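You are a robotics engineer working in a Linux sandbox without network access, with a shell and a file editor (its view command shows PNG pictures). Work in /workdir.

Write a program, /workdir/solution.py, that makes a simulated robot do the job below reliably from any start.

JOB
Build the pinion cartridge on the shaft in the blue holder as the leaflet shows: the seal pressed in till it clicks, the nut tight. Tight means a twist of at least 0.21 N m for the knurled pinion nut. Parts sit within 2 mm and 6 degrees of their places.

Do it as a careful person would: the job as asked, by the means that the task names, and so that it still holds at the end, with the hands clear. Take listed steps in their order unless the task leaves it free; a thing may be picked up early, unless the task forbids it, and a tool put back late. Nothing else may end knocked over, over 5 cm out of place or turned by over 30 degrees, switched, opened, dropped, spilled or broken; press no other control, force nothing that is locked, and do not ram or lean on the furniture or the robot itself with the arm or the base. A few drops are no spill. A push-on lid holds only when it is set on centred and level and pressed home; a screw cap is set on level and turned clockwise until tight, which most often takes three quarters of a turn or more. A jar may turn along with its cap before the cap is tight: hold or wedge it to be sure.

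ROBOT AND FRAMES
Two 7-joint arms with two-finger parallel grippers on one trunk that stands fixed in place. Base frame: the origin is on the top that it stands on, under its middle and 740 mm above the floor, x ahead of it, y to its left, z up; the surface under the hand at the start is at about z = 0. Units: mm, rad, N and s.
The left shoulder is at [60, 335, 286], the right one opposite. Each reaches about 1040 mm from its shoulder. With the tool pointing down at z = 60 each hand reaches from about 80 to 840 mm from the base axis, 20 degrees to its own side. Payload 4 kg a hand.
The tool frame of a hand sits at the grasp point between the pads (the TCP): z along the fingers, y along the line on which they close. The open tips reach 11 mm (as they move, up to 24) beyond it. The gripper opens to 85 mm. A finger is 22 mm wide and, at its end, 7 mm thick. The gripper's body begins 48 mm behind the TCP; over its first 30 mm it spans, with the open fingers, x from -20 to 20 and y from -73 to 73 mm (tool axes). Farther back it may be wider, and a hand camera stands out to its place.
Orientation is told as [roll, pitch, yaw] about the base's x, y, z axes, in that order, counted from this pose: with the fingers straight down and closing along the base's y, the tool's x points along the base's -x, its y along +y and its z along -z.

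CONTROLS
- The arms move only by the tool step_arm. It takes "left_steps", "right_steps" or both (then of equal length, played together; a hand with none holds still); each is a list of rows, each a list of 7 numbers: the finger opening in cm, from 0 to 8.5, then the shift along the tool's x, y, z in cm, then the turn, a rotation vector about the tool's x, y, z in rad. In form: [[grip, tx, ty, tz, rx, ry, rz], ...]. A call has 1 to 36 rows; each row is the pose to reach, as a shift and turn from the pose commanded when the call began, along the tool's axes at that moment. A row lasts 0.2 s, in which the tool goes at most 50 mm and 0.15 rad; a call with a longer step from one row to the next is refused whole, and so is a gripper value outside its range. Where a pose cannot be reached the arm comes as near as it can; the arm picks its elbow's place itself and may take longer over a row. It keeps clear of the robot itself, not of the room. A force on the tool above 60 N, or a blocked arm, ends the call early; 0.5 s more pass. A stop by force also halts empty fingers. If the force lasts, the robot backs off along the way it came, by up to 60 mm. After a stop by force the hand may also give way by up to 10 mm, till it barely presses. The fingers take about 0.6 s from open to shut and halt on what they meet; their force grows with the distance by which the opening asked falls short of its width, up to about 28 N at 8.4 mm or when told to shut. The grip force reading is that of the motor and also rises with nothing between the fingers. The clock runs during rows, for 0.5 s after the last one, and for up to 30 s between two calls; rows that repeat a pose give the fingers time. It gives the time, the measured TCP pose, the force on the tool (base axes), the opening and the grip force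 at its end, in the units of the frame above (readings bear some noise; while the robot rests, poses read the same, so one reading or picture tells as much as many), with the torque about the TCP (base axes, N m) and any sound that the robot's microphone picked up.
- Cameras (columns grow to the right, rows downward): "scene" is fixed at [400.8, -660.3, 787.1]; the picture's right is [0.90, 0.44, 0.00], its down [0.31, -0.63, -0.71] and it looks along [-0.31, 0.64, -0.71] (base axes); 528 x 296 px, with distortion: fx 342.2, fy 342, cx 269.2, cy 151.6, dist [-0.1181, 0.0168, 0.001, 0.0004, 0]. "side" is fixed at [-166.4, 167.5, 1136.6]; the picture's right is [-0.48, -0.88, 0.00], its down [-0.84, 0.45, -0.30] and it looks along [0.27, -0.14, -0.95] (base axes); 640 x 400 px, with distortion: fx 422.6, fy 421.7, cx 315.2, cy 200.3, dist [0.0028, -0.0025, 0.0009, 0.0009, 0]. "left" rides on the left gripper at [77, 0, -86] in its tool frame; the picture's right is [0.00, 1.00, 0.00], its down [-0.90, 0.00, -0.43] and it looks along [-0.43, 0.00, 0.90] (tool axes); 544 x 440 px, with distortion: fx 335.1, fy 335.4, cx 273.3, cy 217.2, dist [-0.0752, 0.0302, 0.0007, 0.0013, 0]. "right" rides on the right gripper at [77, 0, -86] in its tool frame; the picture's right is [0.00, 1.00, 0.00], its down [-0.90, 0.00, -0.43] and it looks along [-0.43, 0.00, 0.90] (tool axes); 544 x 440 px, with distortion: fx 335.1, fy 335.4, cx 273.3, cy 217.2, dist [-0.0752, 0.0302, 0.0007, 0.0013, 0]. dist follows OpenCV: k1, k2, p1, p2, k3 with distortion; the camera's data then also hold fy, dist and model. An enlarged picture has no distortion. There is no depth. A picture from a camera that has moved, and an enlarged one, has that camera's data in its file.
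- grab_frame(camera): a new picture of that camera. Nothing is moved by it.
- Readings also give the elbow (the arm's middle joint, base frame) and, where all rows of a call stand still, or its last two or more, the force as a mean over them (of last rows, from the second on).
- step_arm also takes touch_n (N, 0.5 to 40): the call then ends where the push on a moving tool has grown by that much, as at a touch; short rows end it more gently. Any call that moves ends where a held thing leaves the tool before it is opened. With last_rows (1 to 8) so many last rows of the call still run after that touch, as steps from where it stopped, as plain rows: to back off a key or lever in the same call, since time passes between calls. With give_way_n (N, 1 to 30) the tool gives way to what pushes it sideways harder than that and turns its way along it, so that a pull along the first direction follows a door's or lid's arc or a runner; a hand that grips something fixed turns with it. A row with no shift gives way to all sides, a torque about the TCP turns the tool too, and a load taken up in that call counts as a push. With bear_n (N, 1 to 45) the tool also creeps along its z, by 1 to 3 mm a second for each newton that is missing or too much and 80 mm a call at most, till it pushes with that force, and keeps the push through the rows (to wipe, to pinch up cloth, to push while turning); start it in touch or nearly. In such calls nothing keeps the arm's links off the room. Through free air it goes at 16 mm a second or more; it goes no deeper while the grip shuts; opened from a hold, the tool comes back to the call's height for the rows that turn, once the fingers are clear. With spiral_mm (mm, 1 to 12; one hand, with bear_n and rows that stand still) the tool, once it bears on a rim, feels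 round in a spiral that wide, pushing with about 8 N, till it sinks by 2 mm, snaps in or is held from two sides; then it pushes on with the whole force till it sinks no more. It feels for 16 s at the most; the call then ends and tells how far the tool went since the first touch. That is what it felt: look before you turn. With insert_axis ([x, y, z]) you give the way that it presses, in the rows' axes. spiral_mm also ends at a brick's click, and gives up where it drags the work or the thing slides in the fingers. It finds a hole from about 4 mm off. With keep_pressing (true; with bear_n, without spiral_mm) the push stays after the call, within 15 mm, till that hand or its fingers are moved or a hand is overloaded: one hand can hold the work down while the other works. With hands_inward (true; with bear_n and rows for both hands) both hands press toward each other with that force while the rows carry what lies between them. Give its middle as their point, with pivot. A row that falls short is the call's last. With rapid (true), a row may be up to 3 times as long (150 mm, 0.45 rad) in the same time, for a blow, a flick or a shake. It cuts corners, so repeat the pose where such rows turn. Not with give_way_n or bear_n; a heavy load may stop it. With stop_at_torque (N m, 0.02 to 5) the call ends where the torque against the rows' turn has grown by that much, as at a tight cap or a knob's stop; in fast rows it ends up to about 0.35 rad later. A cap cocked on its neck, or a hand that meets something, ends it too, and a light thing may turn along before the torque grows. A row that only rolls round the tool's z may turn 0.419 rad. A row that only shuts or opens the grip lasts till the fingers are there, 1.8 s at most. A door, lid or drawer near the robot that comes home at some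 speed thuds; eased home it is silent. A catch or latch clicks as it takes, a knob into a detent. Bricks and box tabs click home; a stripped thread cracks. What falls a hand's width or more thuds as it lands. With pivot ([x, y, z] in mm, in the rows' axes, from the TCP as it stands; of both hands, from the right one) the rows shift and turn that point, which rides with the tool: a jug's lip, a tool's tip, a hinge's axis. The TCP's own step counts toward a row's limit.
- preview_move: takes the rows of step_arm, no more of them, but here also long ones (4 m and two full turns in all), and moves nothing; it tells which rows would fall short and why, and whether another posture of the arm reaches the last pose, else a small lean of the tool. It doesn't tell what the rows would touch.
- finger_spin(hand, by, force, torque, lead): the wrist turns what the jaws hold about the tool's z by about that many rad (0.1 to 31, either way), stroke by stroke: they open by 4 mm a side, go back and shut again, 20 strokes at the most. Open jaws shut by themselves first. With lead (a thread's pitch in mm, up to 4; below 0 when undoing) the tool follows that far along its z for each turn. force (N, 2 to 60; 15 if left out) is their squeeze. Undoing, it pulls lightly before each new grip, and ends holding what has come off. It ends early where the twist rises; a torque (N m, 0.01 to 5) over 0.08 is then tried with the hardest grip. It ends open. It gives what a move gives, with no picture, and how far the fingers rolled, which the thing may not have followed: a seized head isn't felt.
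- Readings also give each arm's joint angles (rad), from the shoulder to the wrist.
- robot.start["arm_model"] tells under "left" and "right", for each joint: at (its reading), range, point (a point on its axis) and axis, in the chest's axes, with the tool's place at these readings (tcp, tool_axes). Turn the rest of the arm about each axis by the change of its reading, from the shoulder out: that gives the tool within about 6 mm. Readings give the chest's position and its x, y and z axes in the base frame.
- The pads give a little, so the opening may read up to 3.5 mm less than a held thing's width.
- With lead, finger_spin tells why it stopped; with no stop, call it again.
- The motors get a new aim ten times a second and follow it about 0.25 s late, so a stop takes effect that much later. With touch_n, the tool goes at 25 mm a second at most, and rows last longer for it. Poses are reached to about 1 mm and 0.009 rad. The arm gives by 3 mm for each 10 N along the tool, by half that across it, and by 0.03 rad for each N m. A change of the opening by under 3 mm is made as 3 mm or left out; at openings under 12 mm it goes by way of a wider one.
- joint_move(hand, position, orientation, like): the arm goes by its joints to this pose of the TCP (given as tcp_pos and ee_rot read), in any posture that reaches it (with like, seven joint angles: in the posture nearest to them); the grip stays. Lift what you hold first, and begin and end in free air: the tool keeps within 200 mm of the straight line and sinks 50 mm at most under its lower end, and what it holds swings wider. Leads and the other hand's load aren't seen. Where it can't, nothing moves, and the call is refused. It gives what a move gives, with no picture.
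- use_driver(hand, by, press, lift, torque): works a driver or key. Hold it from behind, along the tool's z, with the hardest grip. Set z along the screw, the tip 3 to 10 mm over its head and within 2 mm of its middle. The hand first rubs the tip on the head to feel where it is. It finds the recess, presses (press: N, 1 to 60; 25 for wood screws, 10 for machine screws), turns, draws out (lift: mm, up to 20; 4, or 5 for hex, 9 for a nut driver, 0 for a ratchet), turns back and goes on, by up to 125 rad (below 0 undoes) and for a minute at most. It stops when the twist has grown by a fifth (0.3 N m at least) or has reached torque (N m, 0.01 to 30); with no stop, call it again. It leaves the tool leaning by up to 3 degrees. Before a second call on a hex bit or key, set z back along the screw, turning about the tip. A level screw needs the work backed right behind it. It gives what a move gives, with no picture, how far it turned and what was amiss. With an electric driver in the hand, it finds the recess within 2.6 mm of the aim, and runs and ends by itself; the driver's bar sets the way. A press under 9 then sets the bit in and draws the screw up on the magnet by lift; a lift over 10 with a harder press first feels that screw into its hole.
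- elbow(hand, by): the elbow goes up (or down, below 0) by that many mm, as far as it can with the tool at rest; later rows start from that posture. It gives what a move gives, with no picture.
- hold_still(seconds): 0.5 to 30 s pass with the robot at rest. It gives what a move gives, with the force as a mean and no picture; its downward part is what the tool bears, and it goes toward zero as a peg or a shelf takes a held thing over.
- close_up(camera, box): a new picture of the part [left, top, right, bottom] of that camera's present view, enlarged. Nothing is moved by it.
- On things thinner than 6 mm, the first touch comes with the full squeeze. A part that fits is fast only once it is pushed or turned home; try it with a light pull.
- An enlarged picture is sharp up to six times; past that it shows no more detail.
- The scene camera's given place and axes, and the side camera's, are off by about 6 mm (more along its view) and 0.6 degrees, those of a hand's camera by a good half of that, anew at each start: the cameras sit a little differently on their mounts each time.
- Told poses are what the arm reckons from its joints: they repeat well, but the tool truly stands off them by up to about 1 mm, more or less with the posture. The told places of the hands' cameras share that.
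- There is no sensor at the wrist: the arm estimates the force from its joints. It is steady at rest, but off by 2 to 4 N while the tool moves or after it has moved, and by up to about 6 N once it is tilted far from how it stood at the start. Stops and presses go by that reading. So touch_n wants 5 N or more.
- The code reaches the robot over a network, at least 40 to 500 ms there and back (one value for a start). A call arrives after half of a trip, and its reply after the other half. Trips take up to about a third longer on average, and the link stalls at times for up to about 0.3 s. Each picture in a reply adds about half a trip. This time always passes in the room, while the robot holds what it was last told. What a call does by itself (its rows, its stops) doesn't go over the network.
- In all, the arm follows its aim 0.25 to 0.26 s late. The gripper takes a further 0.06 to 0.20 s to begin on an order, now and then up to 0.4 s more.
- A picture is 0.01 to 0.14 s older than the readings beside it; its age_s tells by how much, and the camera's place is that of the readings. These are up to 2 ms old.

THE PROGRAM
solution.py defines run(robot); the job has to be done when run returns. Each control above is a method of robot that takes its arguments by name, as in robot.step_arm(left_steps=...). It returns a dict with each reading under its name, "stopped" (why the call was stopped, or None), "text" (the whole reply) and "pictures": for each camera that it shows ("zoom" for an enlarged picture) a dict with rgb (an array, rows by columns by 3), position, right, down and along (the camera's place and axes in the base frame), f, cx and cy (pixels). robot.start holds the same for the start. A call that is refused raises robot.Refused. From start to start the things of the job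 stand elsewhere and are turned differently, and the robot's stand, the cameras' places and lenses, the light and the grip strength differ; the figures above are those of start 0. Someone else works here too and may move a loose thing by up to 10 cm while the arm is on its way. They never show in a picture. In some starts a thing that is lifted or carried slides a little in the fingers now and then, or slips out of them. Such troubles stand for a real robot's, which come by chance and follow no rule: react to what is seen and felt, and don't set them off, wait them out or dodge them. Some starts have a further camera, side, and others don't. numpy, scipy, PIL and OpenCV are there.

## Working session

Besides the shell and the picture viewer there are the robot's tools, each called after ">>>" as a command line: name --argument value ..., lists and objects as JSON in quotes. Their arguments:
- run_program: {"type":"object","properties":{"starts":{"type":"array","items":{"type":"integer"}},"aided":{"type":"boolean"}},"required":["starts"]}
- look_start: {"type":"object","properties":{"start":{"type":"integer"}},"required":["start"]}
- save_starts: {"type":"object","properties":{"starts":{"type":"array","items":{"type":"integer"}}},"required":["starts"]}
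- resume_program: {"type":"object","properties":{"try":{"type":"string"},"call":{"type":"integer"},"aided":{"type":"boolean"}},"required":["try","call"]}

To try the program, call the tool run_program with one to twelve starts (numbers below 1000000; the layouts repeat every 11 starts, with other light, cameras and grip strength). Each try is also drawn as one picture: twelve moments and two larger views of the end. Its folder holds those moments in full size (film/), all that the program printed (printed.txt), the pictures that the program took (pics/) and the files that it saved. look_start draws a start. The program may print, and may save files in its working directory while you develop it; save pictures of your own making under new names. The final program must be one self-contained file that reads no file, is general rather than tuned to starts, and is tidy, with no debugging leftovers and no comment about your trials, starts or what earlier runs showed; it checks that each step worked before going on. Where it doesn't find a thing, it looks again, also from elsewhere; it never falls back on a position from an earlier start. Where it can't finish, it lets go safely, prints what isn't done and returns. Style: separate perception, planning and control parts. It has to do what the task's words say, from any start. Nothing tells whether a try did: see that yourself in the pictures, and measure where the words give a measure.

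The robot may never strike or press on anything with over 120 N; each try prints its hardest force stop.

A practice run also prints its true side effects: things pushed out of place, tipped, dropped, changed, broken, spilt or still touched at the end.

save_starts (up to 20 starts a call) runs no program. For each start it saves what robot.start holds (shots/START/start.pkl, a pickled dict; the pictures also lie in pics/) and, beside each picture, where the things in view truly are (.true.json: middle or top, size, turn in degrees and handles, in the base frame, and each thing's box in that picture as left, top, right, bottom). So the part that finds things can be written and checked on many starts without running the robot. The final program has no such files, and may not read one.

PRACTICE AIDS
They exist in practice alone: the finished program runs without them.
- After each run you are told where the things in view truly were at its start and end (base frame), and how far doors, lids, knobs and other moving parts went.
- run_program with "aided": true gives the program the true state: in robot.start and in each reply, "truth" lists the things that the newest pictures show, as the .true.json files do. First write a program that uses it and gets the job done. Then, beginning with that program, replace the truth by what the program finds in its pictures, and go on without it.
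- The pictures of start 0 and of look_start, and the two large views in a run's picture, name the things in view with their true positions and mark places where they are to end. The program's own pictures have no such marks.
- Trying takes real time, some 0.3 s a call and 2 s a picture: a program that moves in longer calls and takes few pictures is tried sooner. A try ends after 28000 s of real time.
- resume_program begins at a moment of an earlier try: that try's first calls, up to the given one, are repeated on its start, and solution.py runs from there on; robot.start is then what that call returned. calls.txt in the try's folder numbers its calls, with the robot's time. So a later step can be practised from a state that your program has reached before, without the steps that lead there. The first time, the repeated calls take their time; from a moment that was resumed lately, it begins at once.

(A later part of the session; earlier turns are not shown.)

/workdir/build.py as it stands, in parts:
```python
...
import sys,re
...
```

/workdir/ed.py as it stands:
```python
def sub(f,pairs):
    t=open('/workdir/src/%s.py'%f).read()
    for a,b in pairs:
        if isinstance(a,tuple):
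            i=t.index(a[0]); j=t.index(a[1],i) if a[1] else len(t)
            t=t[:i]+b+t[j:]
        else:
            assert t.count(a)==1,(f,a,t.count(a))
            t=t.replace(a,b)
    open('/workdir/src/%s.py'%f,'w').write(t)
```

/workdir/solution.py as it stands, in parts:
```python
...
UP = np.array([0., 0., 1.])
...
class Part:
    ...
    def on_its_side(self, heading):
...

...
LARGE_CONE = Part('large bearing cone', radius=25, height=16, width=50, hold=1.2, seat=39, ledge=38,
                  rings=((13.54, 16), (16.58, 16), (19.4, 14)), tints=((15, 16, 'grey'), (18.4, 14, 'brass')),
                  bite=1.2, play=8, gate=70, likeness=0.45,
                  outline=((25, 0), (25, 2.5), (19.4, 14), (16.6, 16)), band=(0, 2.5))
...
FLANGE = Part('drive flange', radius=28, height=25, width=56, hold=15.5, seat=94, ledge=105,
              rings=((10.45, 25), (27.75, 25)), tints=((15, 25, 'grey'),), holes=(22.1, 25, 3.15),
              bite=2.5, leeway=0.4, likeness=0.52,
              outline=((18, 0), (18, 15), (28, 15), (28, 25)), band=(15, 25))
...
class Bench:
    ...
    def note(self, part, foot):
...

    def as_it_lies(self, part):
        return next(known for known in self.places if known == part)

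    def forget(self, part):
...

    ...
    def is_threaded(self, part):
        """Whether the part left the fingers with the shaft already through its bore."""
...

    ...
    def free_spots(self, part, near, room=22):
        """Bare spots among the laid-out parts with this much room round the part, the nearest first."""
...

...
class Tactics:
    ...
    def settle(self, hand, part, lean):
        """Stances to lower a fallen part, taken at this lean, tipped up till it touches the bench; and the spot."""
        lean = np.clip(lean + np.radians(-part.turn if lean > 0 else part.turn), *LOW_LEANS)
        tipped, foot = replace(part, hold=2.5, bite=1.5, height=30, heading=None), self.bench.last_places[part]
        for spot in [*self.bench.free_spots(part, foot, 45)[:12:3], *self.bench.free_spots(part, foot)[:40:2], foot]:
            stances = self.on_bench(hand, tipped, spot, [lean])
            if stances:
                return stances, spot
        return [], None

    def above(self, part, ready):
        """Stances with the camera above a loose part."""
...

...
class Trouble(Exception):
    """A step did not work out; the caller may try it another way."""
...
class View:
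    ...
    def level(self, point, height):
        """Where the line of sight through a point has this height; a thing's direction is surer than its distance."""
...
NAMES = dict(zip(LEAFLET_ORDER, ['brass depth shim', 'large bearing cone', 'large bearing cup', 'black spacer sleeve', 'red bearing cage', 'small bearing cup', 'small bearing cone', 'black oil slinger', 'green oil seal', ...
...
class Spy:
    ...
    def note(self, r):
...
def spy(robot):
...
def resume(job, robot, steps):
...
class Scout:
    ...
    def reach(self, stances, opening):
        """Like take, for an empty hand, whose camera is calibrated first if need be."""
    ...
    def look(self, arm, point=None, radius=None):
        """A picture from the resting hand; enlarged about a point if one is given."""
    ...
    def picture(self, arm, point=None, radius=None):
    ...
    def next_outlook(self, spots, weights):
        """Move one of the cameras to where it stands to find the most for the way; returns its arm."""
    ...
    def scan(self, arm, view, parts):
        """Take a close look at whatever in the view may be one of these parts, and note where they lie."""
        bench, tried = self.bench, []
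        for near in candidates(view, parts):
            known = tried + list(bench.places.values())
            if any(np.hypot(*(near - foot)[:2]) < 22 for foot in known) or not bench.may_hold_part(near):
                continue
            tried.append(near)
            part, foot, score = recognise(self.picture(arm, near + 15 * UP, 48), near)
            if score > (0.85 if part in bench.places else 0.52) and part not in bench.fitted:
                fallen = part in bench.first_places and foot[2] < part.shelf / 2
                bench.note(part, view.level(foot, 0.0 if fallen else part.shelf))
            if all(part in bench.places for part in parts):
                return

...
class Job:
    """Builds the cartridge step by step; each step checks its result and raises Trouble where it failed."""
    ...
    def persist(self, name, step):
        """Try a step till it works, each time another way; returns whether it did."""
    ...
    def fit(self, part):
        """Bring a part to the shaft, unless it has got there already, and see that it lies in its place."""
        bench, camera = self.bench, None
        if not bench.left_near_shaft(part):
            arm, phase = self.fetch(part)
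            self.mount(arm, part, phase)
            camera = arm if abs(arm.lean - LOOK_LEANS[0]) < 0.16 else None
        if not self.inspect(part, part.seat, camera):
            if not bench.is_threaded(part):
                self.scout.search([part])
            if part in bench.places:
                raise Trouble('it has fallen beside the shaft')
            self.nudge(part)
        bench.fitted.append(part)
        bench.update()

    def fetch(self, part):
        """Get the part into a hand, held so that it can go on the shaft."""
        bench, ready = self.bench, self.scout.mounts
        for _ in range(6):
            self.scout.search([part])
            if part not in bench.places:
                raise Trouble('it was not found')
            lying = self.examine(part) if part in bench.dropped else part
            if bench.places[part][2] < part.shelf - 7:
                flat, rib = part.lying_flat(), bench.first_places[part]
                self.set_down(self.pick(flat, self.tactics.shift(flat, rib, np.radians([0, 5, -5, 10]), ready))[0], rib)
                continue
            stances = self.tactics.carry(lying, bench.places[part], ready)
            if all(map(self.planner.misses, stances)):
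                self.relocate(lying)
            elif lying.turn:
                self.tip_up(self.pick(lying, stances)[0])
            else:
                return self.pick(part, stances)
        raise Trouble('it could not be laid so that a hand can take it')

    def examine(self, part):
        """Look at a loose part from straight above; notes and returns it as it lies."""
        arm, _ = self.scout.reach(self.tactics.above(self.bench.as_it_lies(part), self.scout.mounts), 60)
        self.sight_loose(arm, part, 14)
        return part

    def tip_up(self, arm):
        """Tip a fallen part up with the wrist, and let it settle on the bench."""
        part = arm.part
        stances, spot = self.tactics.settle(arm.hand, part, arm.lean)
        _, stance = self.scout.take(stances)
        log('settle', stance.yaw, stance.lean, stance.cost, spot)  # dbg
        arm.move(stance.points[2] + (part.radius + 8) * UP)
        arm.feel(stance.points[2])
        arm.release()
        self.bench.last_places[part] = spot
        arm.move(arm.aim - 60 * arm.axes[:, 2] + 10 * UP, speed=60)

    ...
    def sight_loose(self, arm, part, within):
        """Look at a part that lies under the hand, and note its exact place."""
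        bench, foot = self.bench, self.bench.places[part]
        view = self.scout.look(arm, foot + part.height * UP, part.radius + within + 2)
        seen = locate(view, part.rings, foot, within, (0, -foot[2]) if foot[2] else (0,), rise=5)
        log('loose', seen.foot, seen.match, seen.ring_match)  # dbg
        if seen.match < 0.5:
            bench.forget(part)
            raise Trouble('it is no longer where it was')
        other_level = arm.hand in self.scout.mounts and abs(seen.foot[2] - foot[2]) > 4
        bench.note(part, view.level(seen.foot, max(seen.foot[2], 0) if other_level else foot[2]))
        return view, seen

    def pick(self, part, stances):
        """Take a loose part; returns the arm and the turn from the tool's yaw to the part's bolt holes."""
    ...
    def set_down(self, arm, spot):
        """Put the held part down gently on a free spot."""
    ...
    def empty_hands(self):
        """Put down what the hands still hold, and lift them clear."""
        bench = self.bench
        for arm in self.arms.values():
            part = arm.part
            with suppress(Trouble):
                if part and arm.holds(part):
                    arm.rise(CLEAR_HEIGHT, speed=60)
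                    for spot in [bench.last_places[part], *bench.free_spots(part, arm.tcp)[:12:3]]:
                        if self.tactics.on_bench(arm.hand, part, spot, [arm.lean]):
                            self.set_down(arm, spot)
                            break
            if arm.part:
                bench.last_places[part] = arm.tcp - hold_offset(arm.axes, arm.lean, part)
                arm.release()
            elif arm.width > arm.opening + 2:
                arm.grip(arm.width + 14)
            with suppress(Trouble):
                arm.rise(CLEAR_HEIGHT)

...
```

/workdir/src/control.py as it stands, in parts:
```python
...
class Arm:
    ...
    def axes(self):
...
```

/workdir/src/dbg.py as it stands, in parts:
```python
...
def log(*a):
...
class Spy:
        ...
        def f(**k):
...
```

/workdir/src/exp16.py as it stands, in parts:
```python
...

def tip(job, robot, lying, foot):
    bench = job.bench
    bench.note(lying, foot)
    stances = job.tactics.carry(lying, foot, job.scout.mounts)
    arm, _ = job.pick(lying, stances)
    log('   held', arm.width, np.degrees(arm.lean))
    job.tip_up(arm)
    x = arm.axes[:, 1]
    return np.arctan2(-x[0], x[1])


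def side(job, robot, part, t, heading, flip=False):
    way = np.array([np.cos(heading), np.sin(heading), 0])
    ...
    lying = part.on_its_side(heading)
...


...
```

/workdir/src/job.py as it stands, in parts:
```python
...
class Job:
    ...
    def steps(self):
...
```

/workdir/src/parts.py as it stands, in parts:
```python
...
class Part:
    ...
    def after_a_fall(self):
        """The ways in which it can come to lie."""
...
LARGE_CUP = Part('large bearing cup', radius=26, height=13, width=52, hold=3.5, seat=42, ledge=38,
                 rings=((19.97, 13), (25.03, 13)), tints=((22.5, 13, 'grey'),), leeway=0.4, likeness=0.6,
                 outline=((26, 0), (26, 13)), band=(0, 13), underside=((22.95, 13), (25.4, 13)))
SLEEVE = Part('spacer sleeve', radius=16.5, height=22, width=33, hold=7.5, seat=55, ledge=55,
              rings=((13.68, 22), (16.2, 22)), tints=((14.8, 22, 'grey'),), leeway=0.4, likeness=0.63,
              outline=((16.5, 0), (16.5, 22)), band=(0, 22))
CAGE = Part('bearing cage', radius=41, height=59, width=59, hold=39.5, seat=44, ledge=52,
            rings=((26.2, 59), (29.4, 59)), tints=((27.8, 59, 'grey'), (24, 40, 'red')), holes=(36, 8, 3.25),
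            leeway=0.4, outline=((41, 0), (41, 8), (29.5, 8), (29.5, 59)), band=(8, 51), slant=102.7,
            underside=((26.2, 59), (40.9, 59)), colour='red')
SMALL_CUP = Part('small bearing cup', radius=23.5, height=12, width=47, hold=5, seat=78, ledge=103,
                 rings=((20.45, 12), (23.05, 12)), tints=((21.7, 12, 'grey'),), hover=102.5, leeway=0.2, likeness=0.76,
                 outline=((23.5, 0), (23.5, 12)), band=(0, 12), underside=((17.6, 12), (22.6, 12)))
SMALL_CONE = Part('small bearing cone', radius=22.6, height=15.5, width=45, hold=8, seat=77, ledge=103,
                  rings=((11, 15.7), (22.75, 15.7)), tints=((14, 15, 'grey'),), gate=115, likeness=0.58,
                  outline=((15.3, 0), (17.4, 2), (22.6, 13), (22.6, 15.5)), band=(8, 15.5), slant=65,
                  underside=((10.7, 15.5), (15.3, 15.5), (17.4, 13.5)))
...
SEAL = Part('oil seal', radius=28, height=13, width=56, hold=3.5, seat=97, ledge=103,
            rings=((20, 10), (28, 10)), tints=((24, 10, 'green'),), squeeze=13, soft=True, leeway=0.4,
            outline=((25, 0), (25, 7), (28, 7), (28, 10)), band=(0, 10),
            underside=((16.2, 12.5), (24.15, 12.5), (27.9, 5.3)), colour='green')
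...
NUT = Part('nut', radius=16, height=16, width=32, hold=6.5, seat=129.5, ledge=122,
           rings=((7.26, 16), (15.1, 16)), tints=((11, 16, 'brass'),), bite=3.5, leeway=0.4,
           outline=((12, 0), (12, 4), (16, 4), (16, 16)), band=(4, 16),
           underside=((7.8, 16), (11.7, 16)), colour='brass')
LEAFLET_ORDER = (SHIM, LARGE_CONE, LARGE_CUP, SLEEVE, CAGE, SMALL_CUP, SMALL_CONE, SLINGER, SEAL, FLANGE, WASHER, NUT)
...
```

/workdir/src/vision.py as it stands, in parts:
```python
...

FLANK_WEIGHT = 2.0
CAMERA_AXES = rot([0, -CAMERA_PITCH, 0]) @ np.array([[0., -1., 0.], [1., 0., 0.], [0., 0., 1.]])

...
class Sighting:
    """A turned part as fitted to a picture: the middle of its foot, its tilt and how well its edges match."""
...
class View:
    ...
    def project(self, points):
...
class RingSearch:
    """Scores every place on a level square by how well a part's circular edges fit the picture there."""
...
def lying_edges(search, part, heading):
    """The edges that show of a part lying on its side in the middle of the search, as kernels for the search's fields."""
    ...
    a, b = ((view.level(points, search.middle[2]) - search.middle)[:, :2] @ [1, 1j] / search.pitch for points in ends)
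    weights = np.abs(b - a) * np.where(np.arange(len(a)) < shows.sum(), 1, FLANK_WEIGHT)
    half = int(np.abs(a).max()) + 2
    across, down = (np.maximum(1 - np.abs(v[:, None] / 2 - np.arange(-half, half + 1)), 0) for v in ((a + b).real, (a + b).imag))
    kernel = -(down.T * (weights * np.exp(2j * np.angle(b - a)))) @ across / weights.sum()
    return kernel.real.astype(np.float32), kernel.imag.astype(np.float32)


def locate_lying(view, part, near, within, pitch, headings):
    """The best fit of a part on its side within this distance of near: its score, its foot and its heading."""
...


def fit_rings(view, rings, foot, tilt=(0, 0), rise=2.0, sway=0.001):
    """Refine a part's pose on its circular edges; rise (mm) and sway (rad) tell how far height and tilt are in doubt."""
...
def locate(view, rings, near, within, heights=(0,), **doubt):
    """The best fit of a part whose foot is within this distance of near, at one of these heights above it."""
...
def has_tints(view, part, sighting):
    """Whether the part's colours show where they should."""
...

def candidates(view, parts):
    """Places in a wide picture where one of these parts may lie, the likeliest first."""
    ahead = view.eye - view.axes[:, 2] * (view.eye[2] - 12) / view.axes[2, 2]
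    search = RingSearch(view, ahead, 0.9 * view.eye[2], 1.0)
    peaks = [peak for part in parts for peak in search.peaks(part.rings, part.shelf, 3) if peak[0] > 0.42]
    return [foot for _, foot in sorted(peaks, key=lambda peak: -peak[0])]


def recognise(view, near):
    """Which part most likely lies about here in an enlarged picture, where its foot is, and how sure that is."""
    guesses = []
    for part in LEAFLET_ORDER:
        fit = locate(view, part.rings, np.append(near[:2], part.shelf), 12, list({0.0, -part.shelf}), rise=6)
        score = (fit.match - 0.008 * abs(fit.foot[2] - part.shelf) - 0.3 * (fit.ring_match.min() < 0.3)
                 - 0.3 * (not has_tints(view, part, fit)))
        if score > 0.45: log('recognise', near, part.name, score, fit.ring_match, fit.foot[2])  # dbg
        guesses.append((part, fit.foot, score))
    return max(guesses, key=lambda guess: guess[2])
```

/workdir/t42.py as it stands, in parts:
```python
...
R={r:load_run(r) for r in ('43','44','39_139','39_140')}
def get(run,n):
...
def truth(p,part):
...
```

```bash
cd /workdir && python3 - <<'E'
from ed import sub
sub('vision',[
("FLANK_WEIGHT = 2.0\n",""),
("""    weights = np.abs(b - a) * np.where(np.arange(len(a)) < shows.sum(), 1, FLANK_WEIGHT)
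    half = int(np.abs(a).max()) + 2
    across, down = (np.maximum(1 - np.abs(v[:, None] / 2 - np.arange(-half, half + 1)), 0) for v in ((a + b).real, (a + b).imag))
    kernel = -(down.T * (weights * np.exp(2j * np.angle(b - a)))) @ across / weights.sum()
""","""    half = int(np.abs(a).max()) + 2
    across, down = (np.maximum(1 - np.abs(v[:, None] - np.arange(-half, half + 1)), 0) for v in (a.real, a.imag))
    kernel = -(down.T * np.abs(b - a) * np.exp(2j * np.angle(b - a))) @ across / np.abs(b - a).sum()
"""),
(("def locate_lying","def fit_rings"),'''def locate_lying(view, part, near, within, fineness):
    """The best fit of a part on its side about near, to so many steps in its radius: score, foot and heading."""
    middle = np.append(near[:2], part.height / 2)
    search, fits = RingSearch(view, middle, within + 1.4 * part.radius, part.radius / fineness, faint=0.008), []
    inside = np.abs(np.meshgrid(search.steps, search.steps)).max(0) <= within
    for heading in np.linspace(0, 2 * np.pi, 2 * fineness, endpoint=False):
        score = inside * sum(map(cv2.filter2D, search.fields, (-1, -1), lying_edges(search, part, heading)))
        row, column = np.unravel_index(score.argmax(), score.shape)
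        fits.append((score.max(), np.array([near[0] + search.steps[column], near[1] + search.steps[row], 0]), heading))
    return max(fits, key=lambda fit: fit[0])


'''),
(("def candidates(",None),'''def candidates(view, parts):
    """Places in a wide picture where one of these parts may lie, the likeliest first."""
    ahead = view.eye - view.axes[:, 2] * (view.eye[2] - 12) / view.axes[2, 2]
    search, peaks = RingSearch(view, ahead, 0.9 * view.eye[2], 1.0), []
    tiles = np.mgrid[-300:301:100, -300:301:100, 0:1].reshape(3, -1).T + ahead
    for part in parts:
        if part.heading is None:
            peaks += search.peaks(part.rings, part.shelf, 3)
        else:
            fits = [locate_lying(view, part, tile, 51, 16)[:2] for tile in tiles[view.inside(view.project(tiles), -20)]]
            peaks += sorted(fits, key=lambda fit: -fit[0])[:8]
    return [foot for score, foot in sorted(peaks, key=lambda peak: -peak[0]) if score > 0.42]


def recognise(view, near, parts):
    """Which of these parts most likely lies about here in an enlarged picture, where its foot is, and how surely."""
    guesses = []
    for part in parts:
        if part.heading is None:
            fit = locate(view, part.rings, np.append(near[:2], part.shelf), 12, list({0.0, -part.shelf}), rise=6)
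            score = fit.match - 0.008 * abs(fit.foot[2] - part.shelf) - 0.3 * (fit.ring_match.min() < 0.3)
            score += part.edge
        else:
            score, foot, heading = locate_lying(view, part, near, 14, 30)
            part, fit = replace(part, heading=heading), Sighting(foot, np.zeros(2), score, np.array([score]))
            score -= 0.05
        score -= 0.3 * (not has_tints(view, part, fit))
        if score > 0.45: log('recognise', near, part.name, part.turn, score, fit.ring_match, fit.foot[2])  # dbg
        guesses.append((part, fit.foot, score))
    return max(guesses, key=lambda guess: guess[2])
'''.replace("            score += part.edge\n","")),
])
E
cat > t45.py <<'E'
from t42 import *
import vision
vision.log=lambda *a:None
def show(v,part,near):
    out=[]
    for q in part.after_a_fall():
        g=recognise(v,near,[q]); out.append('%s %.2f'%({0:'up',75:'side',112:'inv'}[q.turn],g[2]))
    o=recognise(v,near,[q for q in LEAFLET_ORDER if q!=part])
    return ' '.join(out)+' | other %s %.2f'%(o[0].name,o[2])
for run in ('43','44'):
    for n,p in R[run].items():
        if not p['tag'].startswith('photos') or p.get('dist') is not None: continue
        part=next(q for q in LEAFLET_ORDER if p['tag'].endswith(' '+q.name) and len(p['tag'])==7+len(q.name)); p,v=get(run,n); t=truth(p,part)
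        if t: print(run,n,part.name,t['tilt'],show(v,part,np.array(t['centre'])*[1,1,0]+[3,-2,0]))
for n in (392,396):
    p,v=get('39_140',n); print(n,show(v,NUT,np.array([265,148,0.])))
for run,ns,part in (('43',(125,),NUT),('43',(198,),SLEEVE),('43',(273,),LARGE_CUP),('43',(366,385),SMALL_CUP),('43',(436,453),CAGE),('44',(326,336),SMALL_CUP),('39_139',(460,463,475),NUT),('44',(163,190),LARGE_CUP),('44',(218,),SMALL_CONE),('44',(363,),SEAL),('39_140',(391,),NUT)):
    for n in ns:
        p,v=get(run,n); t=truth(p,part); t0=time.time()
        c=candidates(v,part.after_a_fall())
        print(run,n,part.name,'%.1fs'%(time.time()-t0),''.join('*' if np.linalg.norm((f-t['centre'])[:2])<12 else '.' for f in c))
E
python3 t45.py
```

```text
43 126 nut 90 up -0.04 inv -0.00 side 0.56 | other drive flange -0.06
43 132 nut 90 up -0.01 inv 0.01 side 0.68 | other small bearing cone -0.10
43 152 nut 0 up 0.96 inv 0.01 side 0.30 | other brass shim -0.11
43 178 nut 0 up 0.75 inv 0.14 side -0.03 | other spacer sleeve 0.36
43 199 spacer sleeve 90 up -0.11 side 0.85 | other washer -0.10
43 206 spacer sleeve 90 up -0.13 side 0.81 | other small bearing cone -0.16
43 222 spacer sleeve 0 up 0.96 side 0.44 | other washer 0.07
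43 227 spacer sleeve 0 up 0.93 side 0.46 | other large bearing cone -0.02
43 248 drive flange 0 up 0.76 inv -0.05 side 0.49 | other oil slinger -0.03
43 252 drive flange 0 up 0.65 inv -0.12 side 0.33 | other small bearing cone -0.04
43 274 large bearing cup 90 up -0.23 inv -0.23 side 0.55 | other oil slinger -0.17
43 280 large bearing cup 90 up -0.23 inv -0.25 side 0.57 | other washer -0.12
43 296 large bearing cup 0 up 0.97 inv 0.05 side 0.33 | other small bearing cup 0.03
43 301 large bearing cup 0 up 0.99 inv 0.19 side 0.19 | other small bearing cup 0.18
43 323 small bearing cone 0 up 0.80 inv -0.06 side 0.39 | other drive flange 0.12
43 327 small bearing cone 0 up 0.75 inv -0.03 side 0.48 | other small bearing cup 0.15
43 343 large bearing cone 0 up 0.90 inv 0.69 side 0.16 | other large bearing cup 0.68
43 347 large bearing cone 0 up 0.93 inv 0.01 side 0.25 | other spacer sleeve 0.50
43 367 small bearing cup 90 up -0.20 inv -0.18 side 0.66 | other spacer sleeve -0.13
43 371 small bearing cup 90 up -0.23 inv -0.21 side 0.68 | other oil slinger -0.15
43 386 small bearing cup 90 up -0.23 inv -0.19 side 0.54 | other washer 0.32
43 390 small bearing cup 90 up -0.19 inv -0.18 side 0.53 | other oil slinger -0.01
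43 410 oil seal 0 up 0.93 inv 0.16 side 0.54 | other spacer sleeve 0.43
43 414 oil seal 0 up 0.96 inv 0.19 side 0.34 | other spacer sleeve 0.70
43 437 bearing cage 102 up -0.46 inv -0.20 side 0.65 | other large bearing cup -0.20
43 441 bearing cage 102 up -0.46 inv -0.18 side 0.62 | other brass shim -0.48
43 454 bearing cage 102 up -0.45 inv -0.19 side 0.60 | other oil slinger -0.20
43 459 bearing cage 102 up -0.19 inv -0.49 side 0.72 | other brass shim -0.50
44 102 nut 22 up 0.92 inv -0.01 side 0.29 | other large bearing cup 0.93
44 108 nut 22 up 0.13 inv -0.07 side 0.33 | other large bearing cup 0.92
44 114 nut 22 up 0.83 inv -0.12 side 0.31 | other large bearing cup 0.93
44 118 nut 22 up 0.43 inv -0.07 side 0.33 | other large bearing cup 0.92
44 139 drive flange 0 up 0.75 inv -0.09 side 0.45 | other oil slinger -0.05
44 143 drive flange 0 up 0.73 inv -0.03 side 0.38 | other small bearing cone -0.01
44 164 large bearing cup 180 up 0.11 inv 0.90 side 0.55 | other small bearing cup 0.17
44 171 large bearing cup 180 up 0.17 inv 0.98 side 0.17 | other small bearing cone 0.21
44 191 large bearing cup 180 up 0.15 inv 0.96 side 0.39 | other small bearing cup 0.18
44 197 large bearing cup 180 up 0.17 inv 0.98 side 0.19 | other small bearing cone 0.21
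44 219 small bearing cone 167 up 0.02 inv 0.50 side 0.57 | other washer 0.35
44 243 small bearing cone 167 up 0.07 inv 0.75 side 0.49 | other spacer sleeve 0.40
44 266 small bearing cone 0 up 0.97 inv -0.02 side 0.53 | other small bearing cup 0.17
44 274 small bearing cone 0 up 0.98 inv 0.01 side 0.52 | other drive flange 0.20
44 299 large bearing cone 0 up 0.92 inv 0.22 side 0.41 | other brass shim 0.37
44 303 large bearing cone 0 up 0.90 inv 0.32 side 0.21 | other spacer sleeve 0.48
44 327 small bearing cup 90 up -0.24 inv -0.21 side 0.64 | other washer -0.15
44 331 small bearing cup 90 up -0.12 inv -0.16 side 0.41 | other washer -0.06
44 337 small bearing cup 90 up -0.22 inv -0.20 side 0.59 | other oil slinger -0.14
44 341 small bearing cup 90 up -0.11 inv -0.12 side 0.39 | other washer -0.07
44 364 oil seal 180 up 0.09 inv 0.82 side 0.41 | other spacer sleeve 0.11
44 370 oil seal 180 up -0.06 inv 0.95 side 0.06 | other small bearing cone 0.31
44 391 oil seal 0 up 0.96 inv 0.16 side 0.12 | other spacer sleeve 0.49
44 399 oil seal 0 up 0.97 inv 0.20 side 0.05 | other spacer sleeve 0.55
44 420 bearing cage 0 up 0.96 inv 0.19 side 0.06 | other drive flange -0.10
44 424 bearing cage 0 up 0.99 inv 0.20 side 0.44 | other oil seal 0.02
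392 up 0.88 inv 0.96 side -0.03 | other washer 0.43
396 up 0.91 inv 0.99 side 0.29 | other washer 0.68
43 125 nut 8.1s ..**........
43 198 spacer sleeve 8.0s *..........
43 273 large bearing cup 6.7s ...*..........
43 366 small bearing cup 5.9s ..............
43 385 small bearing cup 6.5s ..............
43 436 bearing cage 6.3s *.......
43 453 bearing cage 5.2s *........
44 326 small bearing cup 5.2s ..............
44 336 small bearing cup 3.3s .*............
39_139 460 nut 4.9s .....*..
39_139 463 nut 6.0s ...*......
39_139 475 nut 5.0s ......*.
44 163 large bearing cup 3.7s .....*...**
44 190 large bearing cup 5.0s ..*.....*...
44 218 small bearing cone 5.2s *.........*.*.
44 363 oil seal 3.6s *....**...*
39_140 391 nut 7.5s **........
```

```bash
cd /workdir && python3 - <<'E'
from ed import sub
sub('vision',[("part.radius / fineness, faint=0.008)","part.radius / fineness, 0.27 / fineness)"),
(("        if part.heading is None:\n            fit = locate(view, part.rings, np.append","        if score > 0.45: log"),'''        if part.heading is None:
            fit = locate(view, part.rings, np.append(near[:2], part.shelf), 12, list({0.0, -part.shelf}), rise=6)
            # An underside may show the edges of the top as well as its own, and so wins a tie.
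            score = fit.match + 0.08 * bool(part.turn) - 0.3 * (fit.ring_match.min() < 0.3)
        else:
            match, foot, heading = locate_lying(view, part, near, 14, 30)
            part, fit = replace(part, heading=heading), Sighting(foot, np.zeros(2), match, np.array([match]))
            score = match - 0.04
        score -= 0.008 * abs(fit.foot[2] - part.shelf) + 0.3 * (not has_tints(view, part, fit))
''')])
sub('bench',[("    def as_it_lies(self, part):",'''    def ways_to_lie(self, parts):
        return [way for part in parts for way in (part.after_a_fall() if part in self.dropped else [part])]

    def as_it_lies(self, part):''')])
sub('scout',[("for near in candidates(view, parts):","for near in candidates(view, bench.ways_to_lie(parts)):"),
("            part, foot, score = recognise(self.picture(arm, near + 15 * UP, 48), near)\n",
 "            part, foot, score = recognise(self.picture(arm, near + 15 * UP, 48), near, bench.ways_to_lie(LEAFLET_ORDER))\n")])
sub('tactics',[("for spot in [*self.bench.free_spots(part, foot, 45)[:12:3], *self.bench.free_spots(part, foot)[:40:2], foot]:",
"for spot in [*self.bench.free_spots(part, foot, 45)[::2], *self.bench.free_spots(part, foot)[::2], foot]:")])
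sub('job',[
("""            if not bench.is_threaded(part):
                self.scout.search([part])
""","""            if not bench.is_threaded(part):
                bench.dropped.add(part)
                self.scout.search([part])
"""),
("        bench.fitted.append(part)\n","        bench.dropped.discard(part)\n        bench.fitted.append(part)\n"),
("""            if part not in bench.places:
                raise Trouble('it was not found')
""","""            if part not in bench.places:
                bench.dropped.add(part)
                raise Trouble('it was not found')
"""),
(("        arm, _ = self.scout.reach(self.tactics.above","    def tip_up"),'''        bench, foot = self.bench, self.bench.places[part]
        arm, _ = self.scout.reach(self.tactics.above(bench.as_it_lies(part), self.scout.mounts), 60)
        view = self.scout.look(arm, foot + part.height / 2 * UP, part.radius + 22)
        lying, seen, score = recognise(view, foot, bench.ways_to_lie([part]))
        log('examined', lying.turn, lying.heading, seen, score)  # dbg
        if score < 0.5:
            bench.forget(part)
            raise Trouble('it is no longer where it was')
        bench.note(lying, view.level(seen, foot[2]))
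        return lying

'''),
("""            if arm.part:
                bench.last_places[part] =""","""            if arm.part:
                bench.dropped.add(part)
                bench.last_places[part] ="""),
])
t=open('/workdir/src/exp16.py').read()
t=t[t.index('def tip('):t.index('def side(')]+'''
def true_of(job, robot, part):
    arm = job.scout.next_outlook(np.array([job.bench.last_places[part] + 10 * UP]), np.ones(1))
    job.scout.look(arm)
    return robot.truth[NAMES[part]]


def lay(job, robot, part, how):
    bench = job.bench
    first = replace(part, hold=max(np.mean(part.band) - 6, 2.5), leans=(-45,), turn=90 if how != 'far' else 112, bite=2.5)
    if part is LARGE_CONE:
        first = replace(part, leans=(-30,), turn=112)
    yaw = tip(job, robot, first, bench.places[part])
    if how == 'inv':
        t = true_of(job, robot, part)
        way = np.array([np.cos(yaw), np.sin(yaw), 0])
        foot = np.array(t['centre']) * [1, 1, 0] + (np.mean(part.band) - part.height / 2) * way
        tip(job, robot, replace(part.on_its_side(), heading=yaw + np.pi, turn=85), foot)


def run(robot):
    robot = spy(robot)
    job = Job(robot)
    resume(job, robot, list(job.steps()))
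    bench = job.bench
    for part, how in CASES:
        try:
            lay(job, robot, part, how)
        except Trouble as e:
            log('TROUBLE laying', part.name, e)
            job.empty_hands()
        bench.dropped.add(part)
        log('CASE', part.name, how, robot.n)

        def step():
            arm, _ = job.fetch(part)
            job.set_down(arm, bench.last_places[part])
        ok = job.persist('recover', step)
        t = robot.truth[NAMES[part]]
        log('RESULT', part.name, how, ok, robot.n, t['centre'], t['tilt'])
        bench.dropped.discard(part)


ATTEMPTS = 3
CASES = [(NUT, 'inv'), (SLEEVE, 'side'), (FLANGE, 'far'), (SMALL_CUP, 'inv'), (LARGE_CUP, 'side'), (CAGE, 'side'), (CAGE, 'inv')]
'''
open('/workdir/src/exp18.py','w').write(t)
E
python3 t45.py | tail -19; grep -h '===== DONE' runs/035_start129/log.txt| grep 'ck 2'; grep TROUBLE runs/035_start129/log.txt runs/039_start134/log.txt;  python3 build.py dbg /workdir/runs/035_start129/ck_2.pk exp18; python3 -m pyflakes solution.py
```

```text
392 up 0.88 inv 1.04 side -0.02 | other washer 0.43
396 up 0.91 inv 1.07 side 0.29 | other washer 0.68
43 125 nut 4.3s ...**......
43 198 spacer sleeve 6.2s *.........
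43 273 large bearing cup 5.7s ..........*...
43 366 small bearing cup 5.1s ..............
43 385 small bearing cup 6.0s ..............
43 436 bearing cage 5.7s *......
43 453 bearing cage 4.9s *......
44 326 small bearing cup 6.2s ..............
44 336 small bearing cup 5.1s .....*........
39_139 460 nut 7.2s ..*.....
39_139 463 nut 8.2s ..*....
39_139 475 nut 7.5s ..*....
44 163 large bearing cup 4.7s ...*.....**
44 190 large bearing cup 4.9s *...*.......
44 218 small bearing cone 6.2s ..*.......*.*.
44 363 oil seal 5.2s *.*...*...*
39_140 391 nut 7.0s **....
===== DONE fit the brass shim ck 2 call 72 t 136.5 cpu 15
runs/035_start129/log.txt:TROUBLE fit the small bearing cup it sat too high and was nudged down
runs/039_start134/log.txt:TROUBLE find the holder and the parts not everything was found
runs/039_start134/log.txt:TROUBLE fit the large bearing cone it is no longer where it was
python3.13: No module named pyflakes
```

```bash
cd /workdir && python3 - <<'E'
from ed import sub
sub('vision',[("    half = int(np.abs(a).max()) + 2\n","    weights = np.abs(b - a) * np.where(np.arange(len(a)) < shows.sum(), 1, FW)\n    half = int(np.abs(a).max()) + 2\n"),
("-(down.T * np.abs(b - a) * np.exp(2j * np.angle(b - a))) @ across / np.abs(b - a).sum()","-(down.T * weights * np.exp(2j * np.angle(b - a))) @ across / weights.sum()")])
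E
cat > t46.py <<'E'
from t42 import *
import vision
for fw,fin in ((1,16),(2,16),(3,16),(2,20)):
  vision.FW=fw; out=[]
  for run,ns,part in (('43',(125,),NUT),('43',(273,),LARGE_CUP),('43',(366,385),SMALL_CUP),('44',(326,336),SMALL_CUP),('39_139',(460,463,475),NUT)):
    for n in ns:
        p,v=get(run,n); t=truth(p,part); l=part.on_its_side()
        ahead = v.eye - v.axes[:, 2] * (v.eye[2] - 12) / v.axes[2, 2]
        tiles = np.mgrid[-300:301:100, -300:301:100, 0:1].reshape(3, -1).T + ahead
        fits=sorted([locate_lying(v,l,c,51,fin) for c in tiles[v.inside(v.project(tiles), -20)]],key=lambda f:-f[0])
        d=[np.linalg.norm((f[1]-t['centre'])[:2]) for f in fits]; k=int(np.argmin(d))
        out.append('#%d %.2f/%.0f'%(k,fits[k][0],d[k]))
  print(fw,fin,*out,sep=' | ')
E
python3 t46.py
```

```text
1 | 16 | #3 0.48/1 | #4 0.54/0 | #22 0.26/57 | #12 0.46/6 | #13 0.48/5 | #0 0.61/6 | #2 0.50/2 | #0 0.49/3 | #2 0.49/2
2 | 16 | #2 0.48/1 | #2 0.55/0 | #26 0.20/58 | #5 0.49/20 | #13 0.45/5 | #0 0.59/6 | #0 0.52/2 | #0 0.51/3 | #0 0.48/2
3 | 16 | #2 0.49/1 | #2 0.55/0 | #7 0.43/1 | #1 0.53/20 | #10 0.43/5 | #0 0.58/7 | #0 0.53/2 | #0 0.53/3 | #0 0.47/2
2 | 20 | #2 0.51/2 | #1 0.63/0 | #26 0.22/55 | #5 0.50/20 | #13 0.45/5 | #0 0.61/7 | #0 0.58/2 | #0 0.55/2 | #0 0.53/2
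```

```bash
cd /workdir && ls && wc -l src/*.py && grep -n "FW" src/*.py
```

```text
base.py
build.py
ed.py
fake.py
fake2.py
fake3.py
lathe.py
ld.py
lg.py
lg.sh
log.txt
m.png
m1.png
mont.py
mr.py
old
pics
runs
shots
solution.py
src
start0
t1.py
t10.py
t11.py
t12.py
t13.py
t14.py
t15.py
t16.py
t17.py
t18.py
t19.py
t2.py
t20.py
t21.py
t22.py
t23.py
t24.py
t25.py
t26.py
t27.py
t28.py
t29.py
t3.py
t30.py
t31.py
t32.py
t33.py
t34.py
t35.py
t36.py
t37.py
t38.py
t39.py
t4.py
t40.py
t41.py
t42.py
t43.py
t44.py
t45.py
t46.py
t5.py
t6.py
t7.py
t8.py
t9.py
tints.pkl
vt.py
   134 src/bench.py
   191 src/control.py
   101 src/dbg.py
   112 src/exp1.py
    31 src/exp10.py
    22 src/exp11.py
    33 src/exp12.py
    25 src/exp13.py
    58 src/exp14.py
     8 src/exp15.py
    63 src/exp16.py
    83 src/exp17.py
    56 src/exp18.py
    56 src/exp2.py
    42 src/exp3.py
    47 src/exp4.py
     8 src/exp5.py
    18 src/exp6.py
     7 src/exp7.py
    37 src/exp8.py
    51 src/exp9.py
   359 src/job.py
   106 src/kin.py
   139 src/parts.py
   242 src/plan.py
   164 src/scout.py
   169 src/tactics.py
   332 src/vision.py
  2694 total
src/vision.py:166:    weights = np.abs(b - a) * np.where(np.arange(len(a)) < shows.sum(), 1, FW)
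```

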